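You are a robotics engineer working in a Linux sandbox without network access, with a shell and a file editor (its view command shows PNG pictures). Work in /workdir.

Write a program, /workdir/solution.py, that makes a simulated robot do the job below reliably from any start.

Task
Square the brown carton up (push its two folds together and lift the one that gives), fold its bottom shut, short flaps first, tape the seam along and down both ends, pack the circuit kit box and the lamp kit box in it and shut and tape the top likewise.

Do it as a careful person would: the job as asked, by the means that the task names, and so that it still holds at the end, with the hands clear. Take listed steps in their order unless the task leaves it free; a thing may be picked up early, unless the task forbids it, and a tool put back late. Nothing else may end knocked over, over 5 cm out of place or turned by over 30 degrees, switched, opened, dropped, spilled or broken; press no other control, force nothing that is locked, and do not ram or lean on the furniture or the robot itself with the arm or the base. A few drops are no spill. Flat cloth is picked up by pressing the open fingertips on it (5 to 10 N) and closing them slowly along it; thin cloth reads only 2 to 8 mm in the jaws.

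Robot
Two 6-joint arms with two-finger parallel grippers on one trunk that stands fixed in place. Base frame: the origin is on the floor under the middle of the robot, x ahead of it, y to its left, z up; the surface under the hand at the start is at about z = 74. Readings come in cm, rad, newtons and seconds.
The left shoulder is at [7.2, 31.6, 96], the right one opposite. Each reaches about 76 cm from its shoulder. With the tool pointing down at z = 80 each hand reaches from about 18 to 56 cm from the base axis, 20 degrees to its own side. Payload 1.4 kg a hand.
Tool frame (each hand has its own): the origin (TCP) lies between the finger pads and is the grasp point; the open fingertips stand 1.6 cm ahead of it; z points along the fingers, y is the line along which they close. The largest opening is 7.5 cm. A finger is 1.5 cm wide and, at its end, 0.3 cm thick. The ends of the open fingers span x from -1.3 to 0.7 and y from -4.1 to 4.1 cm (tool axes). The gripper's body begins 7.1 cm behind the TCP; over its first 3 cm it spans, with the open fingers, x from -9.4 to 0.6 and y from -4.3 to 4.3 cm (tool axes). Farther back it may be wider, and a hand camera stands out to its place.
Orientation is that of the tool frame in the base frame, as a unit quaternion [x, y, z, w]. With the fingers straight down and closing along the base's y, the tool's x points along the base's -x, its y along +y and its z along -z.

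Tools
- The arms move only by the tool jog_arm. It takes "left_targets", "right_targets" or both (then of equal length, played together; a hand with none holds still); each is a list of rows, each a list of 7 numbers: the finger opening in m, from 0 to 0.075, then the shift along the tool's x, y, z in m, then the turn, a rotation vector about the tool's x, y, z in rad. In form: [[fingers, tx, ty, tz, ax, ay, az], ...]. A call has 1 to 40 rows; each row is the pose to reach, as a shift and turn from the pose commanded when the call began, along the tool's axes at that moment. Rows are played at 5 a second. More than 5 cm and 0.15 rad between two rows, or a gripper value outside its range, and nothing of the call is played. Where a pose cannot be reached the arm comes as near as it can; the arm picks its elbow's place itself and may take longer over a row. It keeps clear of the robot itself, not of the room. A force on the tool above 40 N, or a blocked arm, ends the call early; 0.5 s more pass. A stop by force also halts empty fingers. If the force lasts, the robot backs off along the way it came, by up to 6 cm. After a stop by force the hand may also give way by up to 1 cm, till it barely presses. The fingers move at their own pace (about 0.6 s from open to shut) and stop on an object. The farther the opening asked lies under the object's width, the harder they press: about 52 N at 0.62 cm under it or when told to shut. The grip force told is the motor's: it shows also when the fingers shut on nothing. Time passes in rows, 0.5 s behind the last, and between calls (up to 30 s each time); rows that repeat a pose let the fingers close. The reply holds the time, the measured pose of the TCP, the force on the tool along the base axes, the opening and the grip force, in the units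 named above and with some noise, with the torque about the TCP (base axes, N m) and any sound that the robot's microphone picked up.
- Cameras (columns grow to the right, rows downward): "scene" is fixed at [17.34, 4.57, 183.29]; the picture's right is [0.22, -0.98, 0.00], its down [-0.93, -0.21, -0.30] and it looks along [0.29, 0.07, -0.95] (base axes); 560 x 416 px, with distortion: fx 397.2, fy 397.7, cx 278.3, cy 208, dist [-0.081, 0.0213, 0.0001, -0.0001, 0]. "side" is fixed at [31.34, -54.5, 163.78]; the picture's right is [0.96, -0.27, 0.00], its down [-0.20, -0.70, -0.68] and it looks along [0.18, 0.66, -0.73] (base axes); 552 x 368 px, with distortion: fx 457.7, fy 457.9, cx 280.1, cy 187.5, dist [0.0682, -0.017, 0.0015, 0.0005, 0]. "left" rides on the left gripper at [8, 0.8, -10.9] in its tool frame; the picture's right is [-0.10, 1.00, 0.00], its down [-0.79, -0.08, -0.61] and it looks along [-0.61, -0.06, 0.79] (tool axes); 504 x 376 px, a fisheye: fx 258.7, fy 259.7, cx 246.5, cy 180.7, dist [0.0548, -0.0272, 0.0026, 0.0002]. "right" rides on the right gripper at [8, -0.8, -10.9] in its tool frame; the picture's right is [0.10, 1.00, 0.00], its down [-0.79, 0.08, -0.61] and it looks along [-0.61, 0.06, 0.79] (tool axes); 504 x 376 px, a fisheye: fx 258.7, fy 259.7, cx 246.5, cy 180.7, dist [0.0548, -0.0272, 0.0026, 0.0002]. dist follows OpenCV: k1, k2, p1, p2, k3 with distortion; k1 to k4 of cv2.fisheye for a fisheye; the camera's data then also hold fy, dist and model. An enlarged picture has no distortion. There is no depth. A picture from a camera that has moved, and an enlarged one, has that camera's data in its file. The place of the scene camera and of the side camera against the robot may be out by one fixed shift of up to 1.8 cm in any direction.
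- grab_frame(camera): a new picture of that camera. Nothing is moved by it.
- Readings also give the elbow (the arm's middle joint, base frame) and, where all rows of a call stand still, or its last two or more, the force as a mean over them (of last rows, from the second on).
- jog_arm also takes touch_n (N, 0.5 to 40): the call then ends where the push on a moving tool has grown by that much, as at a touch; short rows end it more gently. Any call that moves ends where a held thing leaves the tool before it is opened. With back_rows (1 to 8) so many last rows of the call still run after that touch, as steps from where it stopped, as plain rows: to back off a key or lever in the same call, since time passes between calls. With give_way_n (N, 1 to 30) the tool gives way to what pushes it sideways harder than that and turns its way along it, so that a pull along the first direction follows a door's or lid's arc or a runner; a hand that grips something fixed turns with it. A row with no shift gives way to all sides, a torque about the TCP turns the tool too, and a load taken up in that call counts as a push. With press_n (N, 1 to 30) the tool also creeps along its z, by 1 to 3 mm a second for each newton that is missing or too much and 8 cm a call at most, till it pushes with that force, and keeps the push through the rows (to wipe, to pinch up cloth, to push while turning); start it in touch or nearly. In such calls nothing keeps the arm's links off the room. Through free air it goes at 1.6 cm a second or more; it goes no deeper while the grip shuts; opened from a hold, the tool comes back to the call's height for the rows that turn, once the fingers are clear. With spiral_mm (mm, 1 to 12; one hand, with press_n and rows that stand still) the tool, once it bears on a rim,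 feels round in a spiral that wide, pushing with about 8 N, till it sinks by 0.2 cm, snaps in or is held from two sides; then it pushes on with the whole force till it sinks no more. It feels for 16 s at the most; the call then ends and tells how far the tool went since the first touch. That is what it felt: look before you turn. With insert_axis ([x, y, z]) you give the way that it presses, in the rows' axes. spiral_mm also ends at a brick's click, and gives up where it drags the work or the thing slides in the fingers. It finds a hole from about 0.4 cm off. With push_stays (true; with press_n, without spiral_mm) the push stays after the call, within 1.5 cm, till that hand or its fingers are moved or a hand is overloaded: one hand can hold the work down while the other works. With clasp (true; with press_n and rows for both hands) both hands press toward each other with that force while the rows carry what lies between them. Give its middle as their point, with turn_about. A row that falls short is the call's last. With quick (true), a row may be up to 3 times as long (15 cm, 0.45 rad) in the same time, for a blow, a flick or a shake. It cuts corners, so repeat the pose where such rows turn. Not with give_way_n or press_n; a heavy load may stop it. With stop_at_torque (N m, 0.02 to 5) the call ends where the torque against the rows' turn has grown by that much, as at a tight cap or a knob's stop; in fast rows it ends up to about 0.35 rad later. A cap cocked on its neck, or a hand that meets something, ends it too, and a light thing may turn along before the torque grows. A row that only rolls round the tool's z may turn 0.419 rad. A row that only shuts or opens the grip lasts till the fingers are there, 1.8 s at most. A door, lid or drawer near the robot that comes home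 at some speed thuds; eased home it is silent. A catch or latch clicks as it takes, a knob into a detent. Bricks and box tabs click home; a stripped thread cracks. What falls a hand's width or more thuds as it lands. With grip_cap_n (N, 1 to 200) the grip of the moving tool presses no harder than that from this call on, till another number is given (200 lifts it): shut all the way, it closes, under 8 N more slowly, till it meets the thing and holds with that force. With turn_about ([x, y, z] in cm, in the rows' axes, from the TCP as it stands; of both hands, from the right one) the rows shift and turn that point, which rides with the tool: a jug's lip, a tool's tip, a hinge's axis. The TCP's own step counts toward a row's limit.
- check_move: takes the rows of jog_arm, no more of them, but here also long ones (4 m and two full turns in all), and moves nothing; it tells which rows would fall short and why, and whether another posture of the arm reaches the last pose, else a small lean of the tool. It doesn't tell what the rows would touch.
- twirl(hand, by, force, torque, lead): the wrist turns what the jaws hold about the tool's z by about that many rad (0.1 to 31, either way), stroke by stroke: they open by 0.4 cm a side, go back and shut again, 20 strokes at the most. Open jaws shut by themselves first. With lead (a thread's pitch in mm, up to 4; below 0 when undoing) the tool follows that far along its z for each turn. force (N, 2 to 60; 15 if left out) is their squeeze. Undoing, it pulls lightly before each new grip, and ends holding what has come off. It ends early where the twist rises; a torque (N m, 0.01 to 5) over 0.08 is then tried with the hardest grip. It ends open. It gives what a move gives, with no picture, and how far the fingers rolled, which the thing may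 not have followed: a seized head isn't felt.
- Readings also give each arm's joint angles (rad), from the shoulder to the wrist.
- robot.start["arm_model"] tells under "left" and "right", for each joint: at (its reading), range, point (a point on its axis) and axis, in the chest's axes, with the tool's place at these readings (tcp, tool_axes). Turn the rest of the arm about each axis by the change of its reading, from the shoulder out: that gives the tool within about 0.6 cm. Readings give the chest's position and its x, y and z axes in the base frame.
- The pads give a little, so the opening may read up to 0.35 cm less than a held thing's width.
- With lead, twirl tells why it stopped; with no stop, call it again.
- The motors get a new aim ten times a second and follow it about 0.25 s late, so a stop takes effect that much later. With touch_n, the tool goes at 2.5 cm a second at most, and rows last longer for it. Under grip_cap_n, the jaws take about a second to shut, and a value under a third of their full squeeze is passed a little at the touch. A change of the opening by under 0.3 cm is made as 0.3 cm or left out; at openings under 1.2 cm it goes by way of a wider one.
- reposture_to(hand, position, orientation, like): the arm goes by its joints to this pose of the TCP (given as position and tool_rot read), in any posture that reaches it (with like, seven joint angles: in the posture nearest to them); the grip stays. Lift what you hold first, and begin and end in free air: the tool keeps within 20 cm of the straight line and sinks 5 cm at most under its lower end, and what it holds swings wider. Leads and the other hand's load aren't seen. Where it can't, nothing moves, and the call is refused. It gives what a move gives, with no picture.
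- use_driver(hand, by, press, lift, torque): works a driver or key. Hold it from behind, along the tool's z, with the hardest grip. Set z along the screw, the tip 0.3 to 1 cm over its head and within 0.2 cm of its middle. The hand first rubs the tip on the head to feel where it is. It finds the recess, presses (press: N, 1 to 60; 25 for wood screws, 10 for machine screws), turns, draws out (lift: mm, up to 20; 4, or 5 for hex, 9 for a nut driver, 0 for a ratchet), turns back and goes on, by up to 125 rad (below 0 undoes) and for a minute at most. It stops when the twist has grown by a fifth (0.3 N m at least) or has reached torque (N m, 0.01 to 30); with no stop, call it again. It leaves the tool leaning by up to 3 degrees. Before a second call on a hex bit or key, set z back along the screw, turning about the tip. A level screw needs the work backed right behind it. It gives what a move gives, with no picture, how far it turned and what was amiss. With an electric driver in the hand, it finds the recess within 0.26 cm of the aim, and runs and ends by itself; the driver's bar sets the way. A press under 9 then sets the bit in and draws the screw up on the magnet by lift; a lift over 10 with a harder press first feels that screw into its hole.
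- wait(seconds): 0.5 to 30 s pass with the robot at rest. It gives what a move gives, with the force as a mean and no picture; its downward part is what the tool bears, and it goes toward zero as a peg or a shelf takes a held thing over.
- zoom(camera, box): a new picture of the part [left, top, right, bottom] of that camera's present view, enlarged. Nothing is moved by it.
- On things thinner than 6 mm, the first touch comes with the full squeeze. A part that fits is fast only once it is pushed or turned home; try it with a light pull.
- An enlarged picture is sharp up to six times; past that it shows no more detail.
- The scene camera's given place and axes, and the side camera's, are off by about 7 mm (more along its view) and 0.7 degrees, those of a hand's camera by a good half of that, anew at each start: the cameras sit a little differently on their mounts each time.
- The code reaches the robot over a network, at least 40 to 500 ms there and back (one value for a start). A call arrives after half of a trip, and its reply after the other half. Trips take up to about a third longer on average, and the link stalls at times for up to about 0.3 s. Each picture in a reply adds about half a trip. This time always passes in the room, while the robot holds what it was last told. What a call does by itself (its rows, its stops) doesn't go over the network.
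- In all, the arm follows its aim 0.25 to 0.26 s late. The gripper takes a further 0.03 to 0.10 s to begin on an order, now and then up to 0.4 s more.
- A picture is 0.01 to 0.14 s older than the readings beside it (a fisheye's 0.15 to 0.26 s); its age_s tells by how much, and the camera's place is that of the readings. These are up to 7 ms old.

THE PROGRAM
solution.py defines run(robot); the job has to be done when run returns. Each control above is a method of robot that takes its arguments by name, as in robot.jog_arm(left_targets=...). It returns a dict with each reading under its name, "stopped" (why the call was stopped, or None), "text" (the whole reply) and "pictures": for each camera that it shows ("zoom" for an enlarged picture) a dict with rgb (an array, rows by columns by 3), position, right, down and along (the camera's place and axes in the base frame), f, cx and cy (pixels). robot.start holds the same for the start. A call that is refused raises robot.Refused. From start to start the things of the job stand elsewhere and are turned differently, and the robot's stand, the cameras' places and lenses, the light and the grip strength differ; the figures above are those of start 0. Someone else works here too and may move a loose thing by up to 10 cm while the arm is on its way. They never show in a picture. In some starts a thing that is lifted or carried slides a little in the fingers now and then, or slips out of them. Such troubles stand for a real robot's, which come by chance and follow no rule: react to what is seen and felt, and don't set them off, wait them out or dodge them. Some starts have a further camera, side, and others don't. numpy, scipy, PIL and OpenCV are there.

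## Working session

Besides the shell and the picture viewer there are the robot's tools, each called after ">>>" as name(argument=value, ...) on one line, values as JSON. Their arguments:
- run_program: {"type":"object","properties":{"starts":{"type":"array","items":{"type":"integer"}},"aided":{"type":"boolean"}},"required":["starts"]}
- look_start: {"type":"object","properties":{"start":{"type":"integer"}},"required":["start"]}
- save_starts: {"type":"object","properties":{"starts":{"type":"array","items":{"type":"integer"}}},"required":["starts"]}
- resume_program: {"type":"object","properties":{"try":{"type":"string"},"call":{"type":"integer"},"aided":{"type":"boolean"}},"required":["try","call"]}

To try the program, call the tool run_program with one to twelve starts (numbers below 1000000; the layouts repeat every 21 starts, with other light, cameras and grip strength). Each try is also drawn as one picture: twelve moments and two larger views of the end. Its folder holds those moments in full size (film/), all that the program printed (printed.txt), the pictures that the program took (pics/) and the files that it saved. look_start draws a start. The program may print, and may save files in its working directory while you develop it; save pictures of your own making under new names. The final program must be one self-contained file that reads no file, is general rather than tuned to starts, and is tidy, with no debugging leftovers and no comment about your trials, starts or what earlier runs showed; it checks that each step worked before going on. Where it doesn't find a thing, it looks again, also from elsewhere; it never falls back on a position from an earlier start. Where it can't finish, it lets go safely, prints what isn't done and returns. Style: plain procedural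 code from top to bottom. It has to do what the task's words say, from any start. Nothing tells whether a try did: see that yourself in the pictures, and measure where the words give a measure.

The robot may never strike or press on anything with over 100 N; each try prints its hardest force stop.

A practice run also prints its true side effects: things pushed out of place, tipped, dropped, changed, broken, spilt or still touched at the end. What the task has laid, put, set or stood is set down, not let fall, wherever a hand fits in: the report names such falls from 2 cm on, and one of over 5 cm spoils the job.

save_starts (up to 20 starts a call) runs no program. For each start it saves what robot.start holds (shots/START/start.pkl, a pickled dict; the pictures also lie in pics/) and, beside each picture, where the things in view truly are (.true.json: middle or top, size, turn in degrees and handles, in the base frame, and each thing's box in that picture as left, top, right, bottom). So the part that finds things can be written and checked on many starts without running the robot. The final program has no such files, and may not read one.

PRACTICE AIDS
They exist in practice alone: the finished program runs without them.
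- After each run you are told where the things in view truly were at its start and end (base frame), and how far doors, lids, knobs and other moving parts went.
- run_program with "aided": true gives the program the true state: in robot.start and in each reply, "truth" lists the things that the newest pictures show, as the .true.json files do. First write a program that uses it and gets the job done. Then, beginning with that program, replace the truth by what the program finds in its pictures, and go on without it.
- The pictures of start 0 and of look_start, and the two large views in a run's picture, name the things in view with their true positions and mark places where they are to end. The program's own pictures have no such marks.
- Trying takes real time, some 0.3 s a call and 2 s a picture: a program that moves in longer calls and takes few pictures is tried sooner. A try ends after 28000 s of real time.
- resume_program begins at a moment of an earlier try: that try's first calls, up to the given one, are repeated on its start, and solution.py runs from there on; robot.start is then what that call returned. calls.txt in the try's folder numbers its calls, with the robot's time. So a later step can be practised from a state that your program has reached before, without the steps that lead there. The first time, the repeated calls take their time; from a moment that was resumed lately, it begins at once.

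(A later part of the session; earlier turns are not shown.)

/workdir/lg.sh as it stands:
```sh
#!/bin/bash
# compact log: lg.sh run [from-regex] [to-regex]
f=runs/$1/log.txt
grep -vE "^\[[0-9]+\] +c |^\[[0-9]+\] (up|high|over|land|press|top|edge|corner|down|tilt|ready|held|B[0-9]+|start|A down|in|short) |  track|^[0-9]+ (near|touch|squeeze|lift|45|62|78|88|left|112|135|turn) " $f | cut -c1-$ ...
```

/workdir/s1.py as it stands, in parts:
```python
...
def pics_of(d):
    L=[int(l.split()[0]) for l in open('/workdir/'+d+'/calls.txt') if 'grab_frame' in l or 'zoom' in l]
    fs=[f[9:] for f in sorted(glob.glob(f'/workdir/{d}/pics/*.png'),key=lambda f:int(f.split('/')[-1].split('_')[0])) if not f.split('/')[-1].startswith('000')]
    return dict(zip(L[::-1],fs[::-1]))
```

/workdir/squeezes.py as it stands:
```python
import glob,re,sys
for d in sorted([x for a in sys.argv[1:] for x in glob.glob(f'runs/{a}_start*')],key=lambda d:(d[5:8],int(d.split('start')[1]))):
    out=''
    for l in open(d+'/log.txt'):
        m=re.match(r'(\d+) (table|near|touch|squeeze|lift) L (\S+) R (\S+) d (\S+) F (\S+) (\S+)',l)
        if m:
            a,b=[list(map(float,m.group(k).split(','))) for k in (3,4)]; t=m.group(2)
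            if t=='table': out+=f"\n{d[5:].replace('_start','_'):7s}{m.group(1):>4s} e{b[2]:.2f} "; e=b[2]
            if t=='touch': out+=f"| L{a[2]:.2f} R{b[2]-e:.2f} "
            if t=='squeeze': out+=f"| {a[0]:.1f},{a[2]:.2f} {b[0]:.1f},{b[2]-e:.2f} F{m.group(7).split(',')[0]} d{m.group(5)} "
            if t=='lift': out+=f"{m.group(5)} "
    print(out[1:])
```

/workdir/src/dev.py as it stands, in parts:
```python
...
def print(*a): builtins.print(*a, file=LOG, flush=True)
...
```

```bash
cd /workdir && cat > /tmp/a.py <<'E'
exec(open('/workdir/s1.py').read())
import sys
ims=[]
for d,calls in (('runs/107_start62',None),('runs/107_start61',None)):
    P=pics_of(d)
    ks=sorted(P)
    print(d,[(k,P[k].split('/')[-1]) for k in ks if k>60][:24])
E
python3 /tmp/a.py; sed -n 45,54p runs/107_start61/calls.txt | cut -c1-200; grep -v "^ " runs/107_start61/printed.txt | tail -5
```

```text
runs/107_start62 [(76, '094_zoom.png'), (77, '095_zoom.png'), (78, '096_zoom.png'), (80, '099_zoom.png'), (81, '100_left.png'), (83, '102_zoom.png'), (84, '103_zoom.png'), (86, '106_zoom.png'), (87, '107_left.png'), (89, '109_zoom.png'), (90, '110_zoom.png'), (92, '113_zoom.png'), (93, '114_left.png'), (95, '116_zoom.png'), (96, '117_zoom.png'), (98, '120_zoom.png'), (99, '121_left.png'), (101, '123_zoom.png'), (102, '124_zoom.png'), (104, '127_zoom.png'), (105, '128_left.png'), (107, '130_zoom.png'), (108, '131_zoom.png'), (110, '134_zoom.png')]
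runs/107_start61 [(61, '074_zoom.png'), (62, '075_zoom.png'), (64, '078_zoom.png'), (65, '079_left.png'), (67, '082_zoom.png'), (68, '083_zoom.png'), (70, '086_zoom.png'), (71, '087_left.png'), (73, '090_zoom.png'), (74, '091_zoom.png'), (76, '094_zoom.png'), (77, '095_left.png'), (79, '097_zoom.png'), (80, '098_zoom.png'), (82, '101_zoom.png'), (83, '102_left.png'), (85, '104_zoom.png'), (86, '105_zoom.png'), (88, '108_zoom.png'), (89, '109_left.png'), (91, '111_zoom.png')]
45 72.3 s zoom
46 72.4 s grab_frame
47 73.9 s jog_arm
48 77.0 s jog_arm
49 77.9 s jog_arm
50 80.7 s jog_arm
51 88.3 s jog_arm
52 89.1 s reposture_to
53 94.0 s jog_arm
54 94.8 s reposture_to
Stopped: the kit boxes could not be set aside. Not done: square the carton up, stand it bottom up, fold the bottom shut, tape the bottom, pack the kit boxes, fold the top shut, tape the top.
```

```bash
cd /workdir && cat mont.py; ls runs/107_start61/film; ls runs/107_start61
```

```text
import sys,glob,numpy as np
from PIL import Image,ImageDraw
def mont(files,out,cols=3,w=None):
    ims=[Image.open(f).convert('RGB') for f in files]
    if w: ims=[i.resize((w,int(i.height*w/i.width)),Image.LANCZOS) for i in ims]
    W=max(i.width for i in ims);H=max(i.height for i in ims)
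    rows=(len(ims)+cols-1)//cols
    M=Image.new('RGB',(W*cols,H*rows))
    for k,(i,f) in enumerate(zip(ims,files)):
        d=ImageDraw.Draw(i); d.rectangle([0,0,170,14],fill=(0,0,0)); d.text((2,2),f.split('/')[-1][:28],fill=(255,255,0))
        M.paste(i,(k%cols*W,k//cols*H))
    M.save(out,quality=90)
if __name__=='__main__':
    mont(sys.argv[4:],sys.argv[1],int(sys.argv[2]),int(sys.argv[3]) or None)
00_0s.png
01_18s.png
02_30s.png
03_41s.png
04_61s.png
05_78s.png
06_94s.png
07_113s.png
08_129s.png
09_146s.png
10_179s.png
11_200s.png
calls.txt
film
film.png
log.txt
pics
printed.txt
solution.py
states.pkl
```

```bash
cd /workdir && python3 mont.py v/a.jpg 4 400 runs/107_start62/pics/{095,096,099}_zoom.png runs/107_start62/pics/100_left.png runs/107_start61/film/{04_61s,05_78s,06_94s,07_113s}.png runs/107_start61/pics/{075,078}_zoom.png runs/107_start61/pics/079_left.png runs/107_start54/pics/002_zoom.png
```

```text
(no output)
```

View /workdir/v/a.jpg

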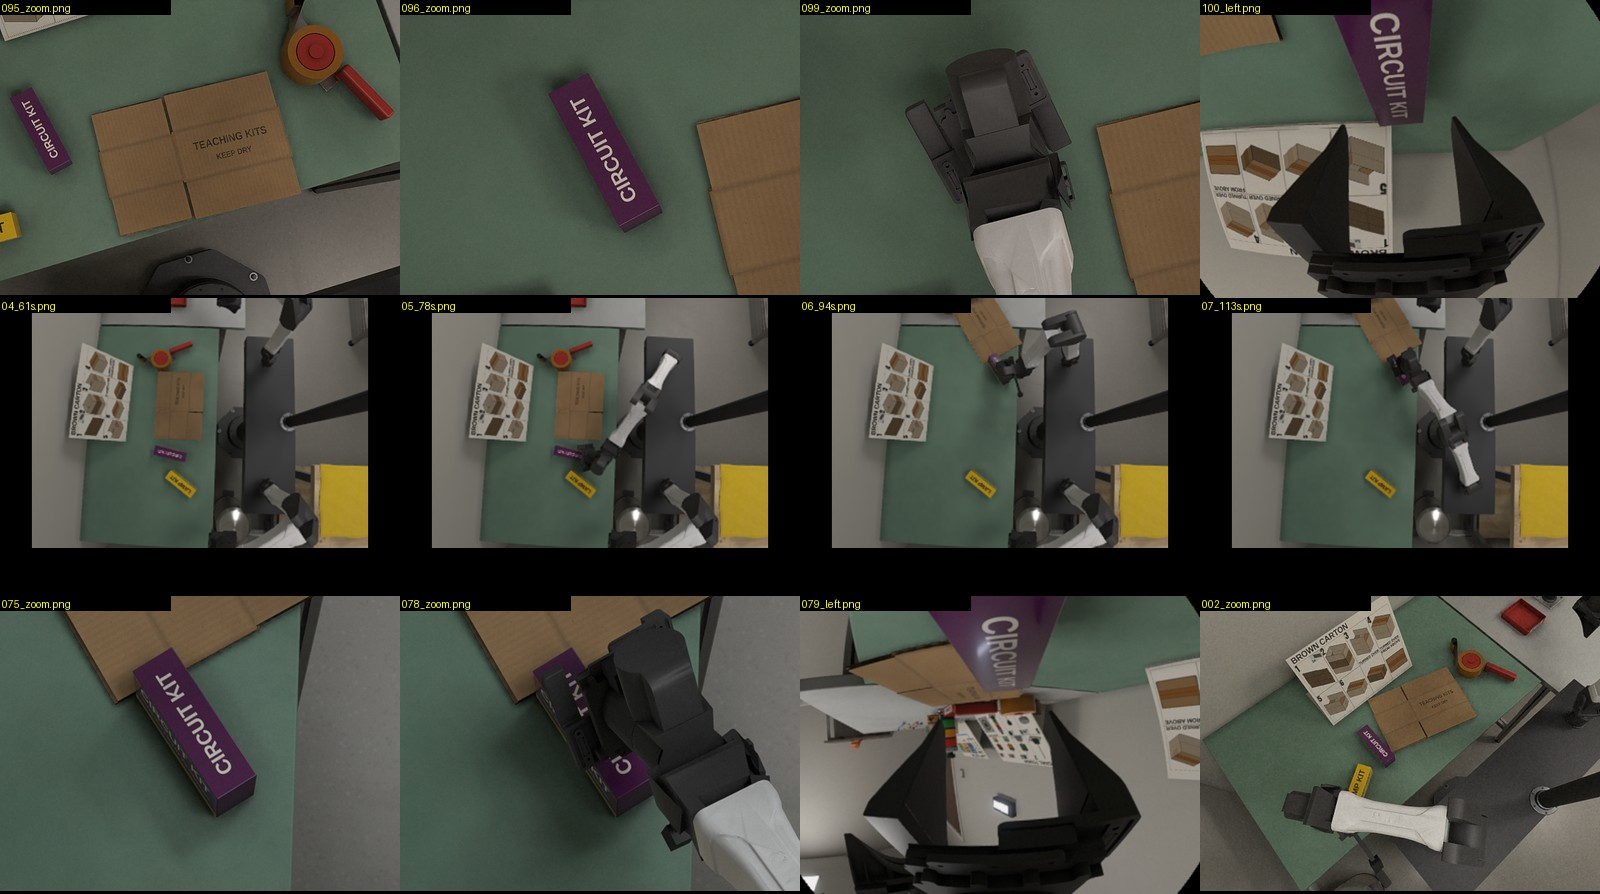

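```bash
cd /workdir && W=170 ./lg.sh 107_start53 | sed -n '/pack the kit/,$p' | head -40; echo; W=170 ./lg.sh 107_start59 | sed -n '/pack the kit/,$p' | head -50
```

```text
==== [372] pack the kit boxes
[373] strayed tape gun 445
flaps 42.9,-7.7,-167.1,0.5,0.0 0.08,0.10,0.72,1.59,1.95 0.96
fold at 40.0,-4.0,-95.0 margin 12.0
slide (-1, 60) margin 12
flaps 40.5,-3.8,-94.6,1.3,0.1 0.08,0.10,0.59,1.02,1.68 0.94
pack circuit kit box left 78 margin 12 [('l', 88, 5), ('l', 78, 12), ('l', 68, 12), ('r', 88, 12), ('r', 78, 12), ('r', 68, 12)]
  locate ['purple'] 5.00,5.00,15.00 0.0
  confirm circuit kit box None None
  locate ['purple'] 5.00,5.00,15.00 0.0
  confirm circuit kit box None None
flaps 40.5,-3.8,-94.6,1.3,0.1 0.08,0.10,0.58,1.04,1.73 0.94
  locate ['purple'] 5.00,5.00,15.00 0.0
  locate ['purple'] 5.00,5.00,15.00 0.0
[414] find circuit kit box took 6 calls 33.2,41.7,-0.8 -> 33.2,41.7,-0.8
pack circuit kit box left 78 margin 12 [('l', 88, 5), ('l', 78, 12), ('l', 68, 12), ('r', 88, 12), ('r', 78, 12), ('r', 68, 12)]
  locate ['purple'] 5.00,5.00,15.00 0.0
  confirm circuit kit box None None
  locate ['purple'] 5.00,5.00,15.00 0.0
  confirm circuit kit box None None
flaps 40.5,-3.8,-94.6,1.3,0.1 0.08,0.10,0.60,1.03,1.72 0.94
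  locate ['purple'] 5.00,5.00,15.00 0.0
  locate ['purple'] 5.00,5.00,15.00 0.0
[425] find circuit kit box took 6 calls 33.2,41.7,-0.8 -> 33.2,41.7,-0.7
pack circuit kit box left 78 margin 12 [('l', 88, 5), ('l', 78, 12), ('l', 68, 12), ('r', 88, 12), ('r', 78, 12), ('r', 68, 12)]
  locate ['purple'] 5.00,5.00,15.00 0.0
  confirm circuit kit box None None
  locate ['purple'] 5.00,5.00,15.00 0.0
  confirm circuit kit box None None
flaps 40.5,-3.8,-94.6,1.3,0.0 0.08,0.10,0.60,1.03,1.73 0.94
  locate ['purple'] 5.00,5.00,15.00 0.0
  locate ['purple'] 5.00,5.00,15.00 0.0
[436] find circuit kit box took 6 calls 33.2,41.7,-0.7 -> 33.2,41.7,-0.7
pack circuit kit box left 78 margin 12 [('l', 88, 5), ('l', 78, 12), ('l', 68, 12), ('r', 88, 12), ('r', 78, 12), ('r', 68, 12)]
  locate ['purple'] 5.00,5.00,15.00 0.0
  confirm circuit kit box None None
  locate ['purple'] 5.00,5.00,15.00 0.0
  confirm circuit kit box None None
flaps 40.5,-3.8,-94.6,1.3,0.1 0.08,0.10,0.60,1.04,1.72 0.94
  locate ['purple'] 5.00,5.00,15.00 0.0

==== [216] pack the kit boxes
[217] strayed tape gun 413
flaps 48.2,-15.9,-184.0,1.2,0.3 0.07,0.11,0.74,1.36,1.79 0.95
fold at 43.0,-2.0,-95.0 margin 12.0
slide (-1, 60) margin 12
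flaps 43.3,-1.6,-95.2,-0.8,0.4 0.08,0.09,0.52,0.97,1.85 0.93
pack circuit kit box left 78 margin 12 [('l', 88, 5), ('l', 78, 12), ('l', 68, 12), ('r', 88, 8), ('r', 78, 12), ('r', 68, 12)]
  confirm circuit kit box None -0.07,0.08,-0.66
[254] gripped L 46.0,28.5,77.8 e-0.1,-0.1,-0.1/0 F-6,-0,1 g4.7 
carry 10 margin 12
[263] let go L 46.7,-4.3,78.4 e0.1,0.0,0.0/1 F-4,3,4 g6.2 
flaps 44.0,-1.4,-96.7,-0.7,0.6 0.08,0.09,0.53,0.94,1.69 0.92
  inside circuit kit box 293 -6.5,9.0,1.0,6.0
  inside circuit kit box 219 -3.0,9.0,1.5,6.0
flaps 44.0,-1.5,-96.8,-0.6,0.5 0.08,0.09,0.53,0.96,1.77 0.95
pack lamp kit box left 68 margin -5 [('l', 88, 4), ('l', 78, 11), ('l', 68, 12), ('r', 88, 5), ('r', 78, 12), ('r', 68, 12)]
shift lamp kit box left 60.8,30.4,-34.1 -> 57.0,30.0,-25.0 margin 18 h 2.5 p 55 skew 0
  locate ['yellow'] 5.00,5.00,15.00 0.0
  confirm lamp kit box None None
  locate ['yellow'] 5.00,5.00,15.00 0.0
  confirm lamp kit box None None
flaps 44.0,-1.5,-96.7,-0.7,0.5 0.08,0.09,0.53,0.96,1.78 0.95
pack lamp kit box left 68 margin -5 [('l', 88, 4), ('l', 78, 11), ('l', 68, 12), ('r', 88, 5), ('r', 78, 12), ('r', 68, 12)]
shift lamp kit box left 60.8,30.4,-34.1 -> 57.0,30.0,-25.0 margin 18 h 2.5 p 55 skew 0
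  locate ['yellow'] 5.00,5.00,15.00 0.0
  confirm lamp kit box None None
  locate ['yellow'] 5.00,5.00,15.00 0.0
  confirm lamp kit box None None
flaps 44.0,-1.4,-96.7,-0.7,0.5 0.08,0.09,0.53,0.96,1.76 0.95
pack lamp kit box left 68 margin -5 [('l', 88, 4), ('l', 78, 11), ('l', 68, 12), ('r', 88, 5), ('r', 78, 12), ('r', 68, 12)]
shift lamp kit box left 60.8,30.4,-34.1 -> 57.0,30.0,-25.0 margin 18 h 2.5 p 55 skew 0
  locate ['yellow'] 5.00,5.00,15.00 0.0
  confirm lamp kit box None None
  locate ['yellow'] 5.00,5.00,15.00 0.0
  confirm lamp kit box None None
flaps 44.0,-1.4,-96.8,-0.6,0.5 0.08,0.09,0.51,0.92,1.77 0.95
pack lamp kit box left 68 margin -5 [('l', 88, 4), ('l', 78, 11), ('l', 68, 12), ('r', 88, 5), ('r', 78, 12), ('r', 68, 12)]
shift lamp kit box left 60.8,30.4,-34.1 -> 57.0,30.0,-25.0 margin 18 h 2.5 p 55 skew 0
  locate ['yellow'] 5.00,5.00,15.00 0.0
  confirm lamp kit box None None
  locate ['yellow'] 5.00,5.00,15.00 0.0
  confirm lamp kit box None None
flaps 44.0,-1.4,-96.7,-0.7,0.5 0.08,0.09,0.53,0.96,1.74 0.95
pack lamp kit box left 68 margin -5 [('l', 88, 4), ('l', 78, 11), ('l', 68, 12), ('r', 88, 5), ('r', 78, 12), ('r', 68, 12)]
shift lamp kit box left 60.8,30.4,-34.0 -> 57.0,30.0,-25.0 margin 18 h 2.5 p 55 skew 0
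  locate ['yellow'] 5.00,5.00,15.00 0.0
  confirm lamp kit box None None
  locate ['yellow'] 5.00,5.00,15.00 0.0
  confirm lamp kit box None None
flaps 44.0,-1.5,-96.8,-0.6,0.5 0.08,0.09,0.54,0.96,1.76 0.97
```

```bash
cd /workdir && python3 squeezes.py 107; grep -E "^[0-9]+ (table|near|touch|squeeze|lift) |square at|drag|tube|STOP|took" runs/107_start57/log.txt | cut -c1-130 | head -70
```

```text
107_52   65 e-0.19 | L0.18 R1.15 | -17.9,0.39 18.2,1.21 F27 d36.19 36.25 36.03 
107_52  104 e-0.21 | L0.20 R1.41 | -17.9,0.41 18.3,1.66 F26 d36.16 36.18 35.97 
107_52  128 e-0.20 | L-0.25 R0.97 | -18.5,-0.10 17.7,1.27 F27 d36.23 36.18 35.93 
107_52  154 e-0.21 | L-0.26 R1.42 | -18.6,-0.10 17.6,1.42 F28 d36.13 35.73 33.79 
107_53   77 e-0.21 | L0.30 R1.26 | -18.1,0.52 18.2,1.37 F28 d36.28 36.26 36.05 
107_53  112 e-0.25 | L-0.02 R1.48 | -18.8,0.10 17.6,1.57 F27 d36.38 36.17 34.86 

107_55   64 e-0.22 | L-0.23 R1.36 | -18.6,-0.06 17.8,1.47 F28 d36.42 36.45 34.64 
107_56   76 e-0.13 | L0.14 R1.21 | -17.5,0.39 18.4,1.36 F27 d35.84 35.72 34.57 
107_57   65 e-0.12 | L0.14 R1.34 | -17.9,0.32 18.4,1.56 F31 d36.37 36.39 36.27 
107_57  100 e-0.10 | L0.28 R1.73 | -18.0,0.44 18.3,1.71 F32 d36.31 36.32 36.18 
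107_57  139 e-0.07 | L0.20 R0.80 | -17.9,0.35 18.4,0.95 F32 d36.4 36.49 36.36 
107_57  174 e-0.11 | L0.23 R1.26 | -18.2,0.44 18.1,1.53 F32 d36.32 36.36 36.17 
107_57  209 e-0.17 | L0.30 R1.55 | -17.5,0.94 12.8,1.62 F8 d30.34 
107_57  243 e-0.19 | L0.25 R1.21 | -18.3,0.45 17.8,1.55 F30 d36.1 36.1 35.9 
107_57  277 e-0.18 | L0.17 R1.18 | -18.3,0.29 18.0,1.66 F28 d36.33 36.38 36.21 
107_57  312 e-0.17 | L0.27 R1.53 | -17.3,0.92 13.2,1.82 F9 d30.52 
107_57  344 e-0.17 | L0.23 R1.07 | -18.1,0.40 18.2,1.33 F29 d36.31 36.25 36.08 
107_57  379 e-0.20 | L0.30 R1.43 | -18.2,0.43 17.9,1.68 F29 d36.15 36.13 35.91 
107_57  414 e-0.14 | L0.27 R1.39 | -17.1,1.03 15.3,1.81 F1 d32.48 23.35 
107_57  449 e-0.20 | L0.23 R1.15 | -18.1,0.39 18.1,1.48 F30 d36.26 36.32 36.14 
107_58   78 e-0.06 | L-0.24 R1.12 | -18.8,-0.19 17.4,1.15 F28 d36.19 36.15 35.04 
107_59   64 e-0.08 | L-0.20 R1.27 | -18.6,-0.14 17.2,1.32 F26 d35.94 35.74 34.5 
107_60   63 e-0.04 | L0.09 R1.00 | -17.9,0.12 18.8,1.26 F29 d36.66 36.65 36.66 
107_60   87 e-0.01 | L0.02 R1.35 | -17.9,0.08 18.7,1.51 F30 d36.58 36.6 36.57 
107_60  113 e0.02 | L0.06 R0.76 | -17.9,0.11 18.7,1.00 F28 d36.63 36.6 36.6 
107_60  137 e-0.05 | L-0.08 R1.05 | -19.0,-0.05 17.5,1.32 F28 d36.55 36.51 34.98 

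107_62   61 e-0.21 | L0.21 R1.34 | -17.9,0.34 18.3,1.48 F29 d36.18 36.15 36.05 
square at 49.2,0.1,-95.6 -> 49.2,0.1,-95.6 margin 10
65 table L -18.38,-1.96,0.43 R 20.63,-2.70,-0.12 d 39.02 F -0,-4,5 2,-4,21
69 near L -18.34,-1.95,0.44 R 19.65,-2.10,0.84 d 37.99 F -4,3,2 2,-0,-3
70 touch L -18.47,-1.99,0.14 R 19.38,-2.01,1.22 d 37.86 F -4,-6,15 7,2,-0
74 squeeze L -17.93,-2.14,0.32 R 18.42,-1.84,1.44 d 36.37 F -26,-3,16 31,-3,1
75 lift L -17.98,-2.12,0.31 R 18.25,-1.79,3.64 d 36.39 F -25,-3,16 29,1,-3
76 lift L -18.09,-2.05,0.30 R 17.28,-1.65,8.29 d 36.27 F -25,-5,18 31,2,2
square at 49.8,1.8,-95.0 -> 48.0,0.0,-93.0 margin 12
drag ((-14, 9, 0), (14, -9, 0)) margin 12
100 table L -18.21,-1.87,0.54 R 20.57,-2.85,-0.10 d 38.8 F -2,-1,4 1,-6,22
104 near L -18.31,-1.88,0.50 R 19.60,-2.04,1.29 d 37.92 F -0,0,5 3,0,-5
105 touch L -18.42,-1.94,0.28 R 19.27,-1.94,1.63 d 37.72 F -3,-1,14 12,-4,2
109 squeeze L -18.01,-2.13,0.44 R 18.28,-1.81,1.61 d 36.31 F -22,-4,16 32,-3,2
110 lift L -18.06,-2.10,0.45 R 18.12,-1.78,3.62 d 36.32 F -24,-4,18 27,2,-3
111 lift L -18.15,-2.07,0.46 R 17.15,-1.70,8.35 d 36.18 F -27,-4,18 31,2,3
square at 47.8,2.7,-90.6 -> 47.8,2.7,-90.6 margin 10
139 table L -18.38,-1.95,0.48 R 20.69,-2.74,-0.07 d 39.08 F 0,-3,5 2,-8,18
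143 near L -18.33,-1.91,0.47 R 19.67,-2.11,0.73 d 38.0 F -1,-4,5 0,4,-1
144 touch L -18.45,-1.94,0.20 R 19.39,-2.25,0.73 d 37.84 F -5,-4,13 12,-5,2
148 squeeze L -17.95,-2.12,0.35 R 18.45,-2.26,0.88 d 36.4 F -26,-3,16 32,3,2
149 lift L -18.03,-2.10,0.36 R 18.34,-2.37,3.28 d 36.49 F -25,-4,18 27,4,-3
150 lift L -18.12,-2.03,0.34 R 17.44,-2.27,7.93 d 36.36 F -27,-5,18 32,2,3
square at 47.9,4.6,-91.0 -> 48.0,4.0,-79.0 margin 12
drag ((-14, -9, 0), (14, 9, 0)) margin 12
174 table L -18.29,-2.03,0.53 R 20.50,-2.74,-0.11 d 38.8 F -1,-0,3 2,-6,15
178 near L -18.32,-1.93,0.45 R 19.65,-2.07,0.95 d 37.98 F -2,-1,4 1,2,-2
179 touch L -18.35,-2.00,0.23 R 19.34,-1.85,1.15 d 37.7 F -10,-3,17 10,-5,0
183 squeeze L -18.18,-2.03,0.44 R 18.12,-1.41,1.42 d 36.32 F -23,-3,14 32,-4,1
184 lift L -18.26,-2.01,0.42 R 17.96,-1.44,3.61 d 36.36 F -25,-3,15 28,2,-2
185 lift L -18.35,-1.96,0.43 R 16.95,-1.00,8.23 d 36.17 F -26,-3,16 32,4,4
square at 48.0,6.1,-83.2 -> 48.0,6.0,-72.0 margin 12
drag ((-14, 9, 0), (14, -9, 0)) margin 12
209 table L -18.10,-2.10,0.54 R 20.25,-2.70,-0.17 d 38.36 F -1,-2,4 0,1,14
213 near L -18.33,-1.84,0.50 R 19.50,-2.14,1.03 d 37.84 F 0,-1,-2 1,8,-3
214 touch L -18.48,-1.90,0.30 R 18.99,-1.64,1.38 d 37.49 F -6,-1,12 7,-1,-1
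217 squeeze L -17.50,-2.22,0.94 R 12.83,-2.20,1.45 d 30.34 F -5,-1,8 8,-6,-0
[223] find carton took 3 calls 47.4,6.2,-69.3 -> 45.1,12.6,-68.2
square at 45.1,12.6,-68.2 -> 48.0,6.0,-72.0 margin 12
drag ((-14, 3, 0), (14, -3, 0)) margin 12
243 table L -18.15,-1.96,0.48 R 20.38,-2.78,-0.19 d 38.55 F -1,-3,6 -0,-8,15
247 near L -18.31,-1.90,0.49 R 19.56,-1.80,0.87 d 37.88 F 1,2,-2 1,-2,-1
248 touch L -18.54,-1.97,0.25 R 19.14,-1.56,1.02 d 37.68 F -3,-4,12 7,-1,1
252 squeeze L -18.31,-2.09,0.45 R 17.76,-0.88,1.36 d 36.1 F -26,-4,16 30,-0,1
253 lift L -18.33,-2.10,0.43 R 17.56,-0.47,3.99 d 36.1 F -26,-4,20 29,3,-1
254 lift L -18.37,-2.08,0.41 R 16.36,0.38,9.18 d 35.9 F -26,-4,21 30,5,5
square at 47.4,9.0,-70.0 -> 48.0,6.0,-72.0 margin 12
drag ((-14, 9, 0), (14, -9, 0)) margin 12
277 table L -18.37,-1.92,0.35 R 20.35,-2.85,-0.18 d 38.74 F -2,-2,4 -0,-8,13
281 near L -18.34,-1.93,0.40 R 19.60,-2.01,1.02 d 37.94 F -1,0,-3 3,-2,-2
282 touch L -18.57,-1.93,0.17 R 19.17,-2.17,1.00 d 37.76 F -3,1,9 8,1,-2
286 squeeze L -18.34,-2.08,0.29 R 17.96,-1.41,1.48 d 36.33 F -24,-5,19 28,6,1
287 lift L -18.38,-2.07,0.28 R 17.81,-1.12,3.91 d 36.38 F -24,-6,19 27,4,-2
288 lift L -18.44,-2.06,0.29 R 16.74,-0.50,8.70 d 36.21 F -27,-4,18 30,4,4
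square at 47.3,8.0,-69.9 -> 48.0,6.0,-72.0 margin 12
drag ((-14, 9, 0), (14, -9, 0)) margin 12
312 table L -18.17,-2.03,0.57 R 20.33,-2.78,-0.17 d 38.52 F -1,1,4 -0,-8,13
316 near L -18.21,-1.89,0.48 R 19.54,-1.72,1.29 d 37.76 F -1,0,-1 0,-4,-2
317 touch L -18.32,-1.93,0.27 R 19.20,-1.57,1.36 d 37.54 F -5,-5,17 6,1,-1
320 squeeze L -17.33,-2.31,0.92 R 13.18,-1.75,1.65 d 30.52 F -5,0,7 9,-3,0
[326] find carton took 3 calls 47.6,5.7,-69.9 -> 45.3,12.0,-69.1
square at 45.3,12.0,-69.1 -> 48.0,6.0,-72.0 margin 12
drag ((-14, 3, 0), (14, -3, 0)) margin 12
344 table L -18.34,-1.99,0.48 R 20.39,-2.88,-0.17 d 38.75 F -2,-0,4 0,-3,15
348 near L -18.30,-1.84,0.44 R 19.65,-2.05,0.62 d 37.95 F -2,2,1 2,1,-4
349 touch L -18.43,-1.89,0.23 R 19.30,-1.68,0.90 d 37.74 F -3,-1,13 7,2,-2
353 squeeze L -18.09,-2.03,0.40 R 18.20,-1.22,1.16 d 36.31 F -23,-6,15 29,3,-0
354 lift L -18.11,-2.03,0.40 R 17.92,-0.48,4.08 d 36.25 F -26,-6,16 27,4,-0
355 lift L -18.14,-2.01,0.38 R 16.79,0.27,9.14 d 36.08 F -26,-5,16 28,5,4
square at 47.7,7.4,-71.4 -> 48.0,6.0,-72.0 margin 12
drag ((-14, 9, 0), (14, -9, 0)) margin 12
```

```bash
cd /workdir && for s in 52 60 53; do grep -E "^[0-9]+ (table|touch|squeeze) |square at|STOP|calibrated" runs/107_start$s/log.txt | cut -c1-130 | head -18; echo; done; cat squeezes.py
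```

```text
[39] calibrated -1.6,-0.7,-0.1,-0.4,3.2,0.7 0.4,-0.8,0.6,0.9,-2.2,-0.3 50.4,-5.4,-82.5 64.1,22.5,-7.1 50.7,35.7,-1.5 79.6,-44.6,-3
square at 50.5,-5.3,-82.5 -> 50.5,-5.3,-82.5 margin 10
65 table L -18.33,-1.90,0.50 R 20.25,-2.79,-0.19 d 38.6 F -1,-4,4 0,-7,15
70 touch L -18.47,-1.89,0.18 R 19.24,-2.17,0.96 d 37.71 F -5,-3,15 6,6,-3
74 squeeze L -17.94,-2.15,0.39 R 18.24,-2.03,1.02 d 36.19 F -25,2,12 27,2,-3
square at 50.5,-4.2,-81.5 -> 50.5,-4.2,-81.5 margin 10
104 table L -18.44,-1.97,0.52 R 20.28,-2.93,-0.21 d 38.74 F -2,-2,2 -1,-8,16
109 touch L -18.37,-1.90,0.20 R 19.23,-1.87,1.20 d 37.62 F -6,-3,13 7,4,-2
113 squeeze L -17.86,-2.16,0.41 R 18.27,-1.38,1.45 d 36.16 F -25,-2,14 26,1,-1
square at 51.3,-4.1,-79.7 -> 51.3,-4.1,-79.7 margin 12
128 table L -18.27,-1.72,0.51 R 20.28,-2.73,-0.20 d 38.56 F -2,-3,4 0,-5,14
133 touch L -18.93,-2.09,-0.25 R 18.83,-1.91,0.77 d 37.77 F -4,-0,11 6,7,-3
137 squeeze L -18.48,-1.76,-0.10 R 17.73,-1.46,1.07 d 36.23 F -26,-2,16 27,4,-2
[139] STOP stopped in row 15 (left hand): the force on the tool passed its limit at 40 N (the readings are from after the stop); t
square at 51.8,-3.9,-79.5 -> 51.8,-3.9,-79.5 margin 12
154 table L -18.31,-1.89,0.55 R 20.31,-2.67,-0.21 d 38.64 F -1,0,5 -1,-8,14
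159 touch L -18.84,-1.84,-0.26 R 18.84,-1.43,1.21 d 37.71 F -5,-1,12 6,-5,1
163 squeeze L -18.55,-0.95,-0.10 R 17.55,-1.29,1.21 d 36.13 F -27,-4,19 28,7,0

[39] calibrated -1.0,-0.0,-0.6,-0.7,-0.9,0.7 -0.6,0.1,0.9,2.3,-1.5,1.3 43.6,10.1,-124.7 42.1,36.8,-15.6 47.9,52.1,-14.0 67.7,-18.2
square at 43.6,10.2,-124.6 -> 42.0,0.0,-121.0 margin 8
63 table L -18.50,-2.09,0.29 R 20.94,-2.36,-0.04 d 39.44 F 1,-2,3 4,-4,29
68 touch L -18.58,-1.87,0.09 R 19.38,-1.91,0.96 d 37.98 F -7,2,10 12,0,1
72 squeeze L -17.86,-1.99,0.12 R 18.78,-1.71,1.22 d 36.66 F -22,-3,10 29,-1,1
square at 41.7,0.1,-119.8 -> 41.7,0.1,-119.8 margin 7
87 table L -18.46,-1.97,0.31 R 21.00,-2.40,-0.01 d 39.46 F -1,-1,1 4,-4,30
92 touch L -18.61,-1.97,0.02 R 19.38,-1.89,1.34 d 38.02 F -1,-5,11 11,0,0
96 squeeze L -17.88,-2.09,0.08 R 18.67,-1.78,1.50 d 36.58 F -24,-0,12 30,0,2
[99] STOP stopped in row 4 (right hand): the arm was blocked; the commanded pose is now the measured one
square at 41.8,0.1,-120.2 -> 41.8,0.1,-120.2 margin 7
113 table L -18.44,-1.91,0.30 R 21.00,-2.38,0.02 d 39.44 F 3,-6,3 6,-3,26
118 touch L -18.74,-1.85,0.06 R 19.24,-2.03,0.78 d 37.99 F -6,2,11 10,-0,1
122 squeeze L -17.95,-2.05,0.11 R 18.67,-1.91,1.02 d 36.63 F -22,1,10 28,-1,1
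square at 41.9,0.5,-119.0 -> 41.9,0.5,-119.0 margin 9
137 table L -18.28,-1.92,0.54 R 20.93,-2.38,-0.05 d 39.22 F -0,-3,5 6,-6,30
142 touch L -18.93,-1.58,-0.08 R 19.08,-2.18,1.00 d 38.04 F -5,-0,13 11,-0,1
146 squeeze L -18.98,-0.75,-0.05 R 17.53,-1.99,1.27 d 36.55 F -25,1,16 28,-2,2

[39] calibrated 0.2,-0.0,-0.7,3.0,1.2,-4.5 0.9,-0.7,0.3,-0.6,-0.7,1.5 53.0,1.1,-86.9 37.7,38.7,-73.5 48.2,44.2,-89.0 60.9,-34.1,-1
square at 53.0,1.2,-86.8 -> 46.0,6.0,-72.0 margin 10
77 table L -18.25,-1.90,0.59 R 20.36,-2.89,-0.21 d 38.63 F -1,-2,5 -0,-3,11
82 touch L -18.29,-1.87,0.30 R 19.26,-1.88,1.05 d 37.55 F -9,-4,16 8,-2,-1
86 squeeze L -18.10,-1.97,0.52 R 18.18,-1.80,1.16 d 36.28 F -21,-1,13 28,5,-0
square at 45.3,7.6,-70.4 -> 46.0,6.0,-72.0 margin 11
112 table L -18.07,-1.84,0.49 R 20.43,-2.86,-0.25 d 38.53 F -2,-2,6 -0,-7,13
117 touch L -18.64,-2.11,-0.02 R 19.06,-1.82,1.23 d 37.72 F -2,-1,12 8,-4,1
121 squeeze L -18.76,-1.12,0.10 R 17.59,-1.87,1.32 d 36.38 F -26,-2,15 27,-0,2

import glob,re,sys
for d in sorted([x for a in sys.argv[1:] for x in glob.glob(f'runs/{a}_start*')],key=lambda d:(d[5:8],int(d.split('start')[1]))):
    out=''
    for l in open(d+'/log.txt'):
        m=re.match(r'(\d+) (table|near|touch|squeeze|lift) L (\S+) R (\S+) d (\S+) F (\S+) (\S+)',l)
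        if m:
            a,b=[list(map(float,m.group(k).split(','))) for k in (3,4)]; t=m.group(2)
            if t=='table': out+=f"\n{d[5:].replace('_start','_'):7s}{m.group(1):>4s} e{b[2]:.2f} "; e=b[2]
            if t=='touch': out+=f"| L{a[2]:.2f} R{b[2]-e:.2f} "
            if t=='squeeze': out+=f"| {a[0]:.1f},{a[2]:.2f} {b[0]:.1f},{b[2]-e:.2f} F{m.group(7).split(',')[0]} d{m.group(5)} "
            if t=='lift': out+=f"{m.group(5)} "
    print(out[1:])
```

```bash
cd /workdir; sed -n '/^def open_up/,/^def lean_over/p' old/src_103/square.py
```

```text
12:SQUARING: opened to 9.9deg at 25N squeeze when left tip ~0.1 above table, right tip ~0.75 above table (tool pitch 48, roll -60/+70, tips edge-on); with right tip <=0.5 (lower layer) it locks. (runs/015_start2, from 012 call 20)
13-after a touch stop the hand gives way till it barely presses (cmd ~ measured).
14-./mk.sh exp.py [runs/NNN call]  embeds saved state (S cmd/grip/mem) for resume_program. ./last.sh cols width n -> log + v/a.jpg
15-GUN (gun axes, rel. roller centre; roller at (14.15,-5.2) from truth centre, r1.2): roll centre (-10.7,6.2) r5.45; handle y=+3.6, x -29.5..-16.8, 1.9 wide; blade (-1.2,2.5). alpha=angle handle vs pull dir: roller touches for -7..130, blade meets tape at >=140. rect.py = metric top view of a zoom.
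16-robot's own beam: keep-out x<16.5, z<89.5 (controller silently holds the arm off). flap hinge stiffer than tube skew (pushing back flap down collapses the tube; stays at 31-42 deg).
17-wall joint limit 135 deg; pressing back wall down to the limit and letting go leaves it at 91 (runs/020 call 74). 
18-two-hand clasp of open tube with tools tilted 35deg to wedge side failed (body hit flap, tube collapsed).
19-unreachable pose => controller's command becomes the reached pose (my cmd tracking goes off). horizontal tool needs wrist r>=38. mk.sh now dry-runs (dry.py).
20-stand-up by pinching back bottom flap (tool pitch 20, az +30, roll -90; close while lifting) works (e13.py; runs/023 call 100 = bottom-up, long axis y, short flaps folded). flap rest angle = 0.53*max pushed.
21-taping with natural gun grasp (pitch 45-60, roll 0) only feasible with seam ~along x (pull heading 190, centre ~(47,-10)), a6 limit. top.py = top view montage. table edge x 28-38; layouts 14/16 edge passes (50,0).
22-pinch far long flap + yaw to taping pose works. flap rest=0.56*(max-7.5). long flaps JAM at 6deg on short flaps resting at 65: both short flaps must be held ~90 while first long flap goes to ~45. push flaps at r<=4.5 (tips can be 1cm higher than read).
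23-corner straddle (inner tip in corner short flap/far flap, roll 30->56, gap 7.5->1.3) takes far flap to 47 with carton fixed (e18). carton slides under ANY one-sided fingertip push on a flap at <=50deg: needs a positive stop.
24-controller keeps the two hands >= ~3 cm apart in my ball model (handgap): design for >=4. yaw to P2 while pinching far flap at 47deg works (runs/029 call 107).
--
def open_up(C, height):
    """Push the folds together and lift the right one; tell whether they came nearer to each other."""
    def span():
        return np.linalg.norm(at(ARM["left"]["pose"], [-0.9, 0, 1.6]) - at(ARM["right"]["pose"], OUTER_PAD))

    def tell(tag): print(S["n"], tag, 'L', f1(at(inv(C)@ARM['left']['pose'],[-.9,0,1.6]),2), 'R', f1(at(inv(C)@ARM['right']['pose'],OUTER_PAD),2), 'd', round(span(),2), 'F', f1(ARM['left']['force']@C[:3,:3],0), f1(ARM['right']['force']@C[:3,:3],0)) #D
    move(left=backstop(C, -19.5, 0.7), right=cage(C, 19.5, 1.2, 10), step=1, hold=1)
    move(left=backstop(C, -19.1, 0.35), right=cage(C, 18.8, height, 10), step=0.5, hold=1, learn=HANDS)
    settle(*HANDS, within=0.08)
    tell("near") #D
    move(left=[backstop(C, -19, 0.2, 0, 7), backstop(C, -18.4, 0.2, 8, 7)], right=[cage(C, 18.8, height, 10), cage(C, 18.4, height, 10, 6)], step=0.3, hold=2)
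    tell("touch") #D
    low, push = max(0.2, at(inv(C) @ ARM["left"]["pose"], [-0.9, 0, 1.6])[2] + 0.1), 13
    while push < 25 and (span() > 33 or DRY) and np.linalg.norm(ARM["left"]["force"]) < 32:
        push += 4
        move(left=backstop(C, -18.4, low, push, 7), right=cage(C, 18.4, height, 10, push), step=0.4, hold=2)
    tell("squeeze"); snap() #D
    flat = span()
    for x, up, press in ((18.1, 3.5, 2), (16.4, 8, 4)):
        if span() > 32 or DRY:
            move(left=backstop(C, -18.4, low, push, 6), right=cage(C, x, up, 10, push, press), step=0.4, hold=2)
            tell("lift"); snap() #D
    if 32 < span() < flat - 0.7 or DRY:
        return True
    if span() > 32:
        move(left=backstop(C, -18.4, low, 17, 6), right=cage(C, 18.4, 1.5, 10, 17), step=0.5, hold=1)
    move(left=[backstop(C, -19, 2.5), backstop(C, -21, 6)], right=[cage(C, 19.5, 3, 10), cage(C, 20, 7, 10)], step=1, fresh=True)
    return False


def lean_over(C, start, seconds):
```

```bash
cd /workdir && cat > /tmp/sq.py <<'E'
import glob,re,sys
for d in sorted([x for a in sys.argv[1:] for x in glob.glob(f'runs/{a}_start*')],key=lambda d:(d[5:8],int(d.split('start')[1]))):
    rows=[]
    for l in open(d+'/log.txt'):
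        m=re.match(r'(\d+) (table|near|touch|squeeze|lift) L (\S+) R (\S+) d (\S+) F (\S+) (\S+)',l)
        if m:
            a,b=[list(map(float,m.group(k).split(','))) for k in (3,4)]; t=m.group(2)
            if t=='near': rows.append({'n':m.group(1)})
            if rows and t!='table': rows[-1].setdefault(t,[]).append((a,b,float(m.group(5)),m.group(6).split(',')[0],m.group(7).split(',')[0]))
    for r in rows:
        if 'squeeze' not in r: continue
        n,t,s=r['near'][0],r['touch'][0],r['squeeze'][0]; last=r.get('lift',[s])[-1][2]
        ok='OK ' if 32<last<s[2]-.7 else 'ride' if last<32 else 'no '
        print(f"{d[5:].replace('_start','_'):7s}{ok:5s}L {n[0][2]:.2f} {t[0][2]:.2f} {s[0][2]:.2f} x{s[0][0]:.1f} R {n[1][2]:.2f} {s[1][2]:.2f} F{s[3]},{s[4]} d{s[2]:.1f}")
E
python3 /tmp/sq.py 093 098 103 106
```

```text
093_1  no   L 0.51 0.38 0.63 x-17.8 R 0.92 0.76 F-30,26 d36.1
093_1  OK   L 0.55 0.04 0.26 x-18.2 R 0.76 0.84 F-29,26 d36.2
093_3  OK   L 0.46 0.35 0.49 x-17.9 R 0.94 1.16 F-28,26 d36.3
093_4  OK   L 0.21 -0.11 -0.01 x-17.4 R 1.01 1.13 F-20,24 d35.7
093_5  OK   L 0.47 -0.11 -0.01 x-18.0 R 0.96 1.13 F-27,25 d36.0
093_8  no   L 0.48 0.39 0.47 x-18.1 R 0.89 0.97 F-33,31 d36.7
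093_10 OK   L 0.48 0.31 0.48 x-17.9 R 0.82 0.93 F-28,25 d36.2
093_12 OK   L 0.44 -0.02 0.02 x-17.9 R 0.85 1.02 F-24,18 d36.2
093_13 OK   L 0.39 0.28 0.39 x-17.8 R 0.81 0.96 F-30,23 d36.3
093_15 OK   L 0.38 0.25 0.35 x-17.8 R 0.82 0.85 F-30,27 d36.4
093_17 OK   L 0.35 0.09 0.19 x-17.7 R 0.94 1.16 F-25,29 d36.1
093_19 OK   L 0.52 0.03 0.13 x-18.2 R 0.91 0.94 F-25,25 d36.4
093_20 ride L 0.48 0.34 0.86 x-15.1 R 0.77 1.97 F0,-0 d28.1
093_20 OK   L 0.41 -0.17 -0.08 x-18.1 R 0.75 0.90 F-27,25 d36.3
098_21 ride L 0.38 0.28 1.17 x-16.7 R 0.83 1.19 F-1,1 d29.8
098_21 ride L 0.43 0.29 1.20 x-16.7 R 0.54 0.69 F-0,0 d29.8
098_21 ride L 0.39 0.38 1.12 x-16.9 R 0.98 1.35 F-1,1 d30.1
098_21 OK   L 0.37 -0.27 -0.15 x-18.5 R 0.84 0.93 F-23,23 d36.4
098_23 OK   L 0.48 0.36 0.42 x-17.6 R 0.86 0.97 F-27,23 d36.1
098_29 OK   L 0.43 0.01 0.11 x-18.3 R 0.92 1.17 F-31,28 d36.6
098_32 OK   L 0.45 0.03 0.12 x-18.3 R 0.88 1.54 F-24,23 d36.1
098_35 OK   L 0.36 -0.15 0.06 x-17.5 R 0.80 0.96 F-23,22 d35.6
098_37 OK   L 0.39 0.22 0.30 x-17.4 R 0.89 0.89 F-25,22 d35.6
103_42 no   L 0.42 0.24 0.48 x-18.1 R 0.90 0.96 F-24,25 d36.3
103_42 ride L 0.45 0.34 1.05 x-16.9 R 0.72 1.17 F0,1 d29.8
103_42 ride L 0.42 0.32 1.20 x-16.7 R 1.16 1.60 F-1,0 d29.4
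103_42 ride L 0.43 0.32 1.15 x-16.8 R 0.85 1.17 F0,-0 d29.8
103_42 no   L 0.43 0.29 0.45 x-18.1 R 0.68 0.85 F-25,25 d36.3
103_42 no   L 0.38 0.23 0.39 x-18.1 R 0.99 1.21 F-25,25 d36.4
103_42 ride L 0.49 0.32 1.02 x-16.8 R 0.89 1.25 F-1,-0 d29.5
103_42 ride L 0.45 0.42 0.83 x-17.1 R 0.61 1.13 F0,-1 d30.0
103_42 OK   L 0.46 0.26 0.44 x-18.1 R 1.24 1.26 F-27,25 d36.3
103_43 OK   L 0.33 0.14 0.40 x-18.1 R 1.08 1.15 F-24,23 d36.2
103_44 OK   L 0.29 0.07 0.09 x-17.5 R 0.85 1.08 F-25,25 d36.1
103_45 OK   L 0.47 -0.01 0.10 x-18.1 R 0.89 1.03 F-23,27 d36.4
103_46 OK   L 0.26 -0.04 0.03 x-17.4 R 0.85 0.90 F-23,22 d35.9
103_47 OK   L 0.31 0.00 0.09 x-17.6 R 0.86 1.16 F-22,22 d36.0
103_48 OK   L 0.36 0.18 0.40 x-18.0 R 0.82 0.89 F-27,26 d36.4
103_49 OK   L 0.35 0.12 0.23 x-17.8 R 0.77 1.00 F-26,26 d36.1
103_50 OK   L 0.50 0.43 0.43 x-18.4 R 0.77 0.80 F-23,15 d37.7
103_51 OK   L 0.30 0.09 0.19 x-18.0 R 0.87 1.00 F-30,25 d36.3
106_43 no   L 0.57 0.16 0.52 x-17.9 R 1.19 1.32 F-25,31 d36.0
106_43 OK   L 0.53 -0.15 0.12 x-18.5 R 1.39 1.62 F-28,26 d36.1
106_45 ride L 0.41 -0.15 -0.12 x-18.4 R 0.97 1.93 F-10,2 d32.2
106_45 ride L 0.24 -0.10 -0.07 x-18.3 R 1.26 1.87 F-9,-0 d32.3
106_45 OK   L 0.38 0.03 0.15 x-18.0 R 0.78 0.96 F-22,29 d36.3
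106_50 OK   L 0.55 0.33 0.54 x-18.0 R 0.96 1.07 F-25,32 d36.7
```

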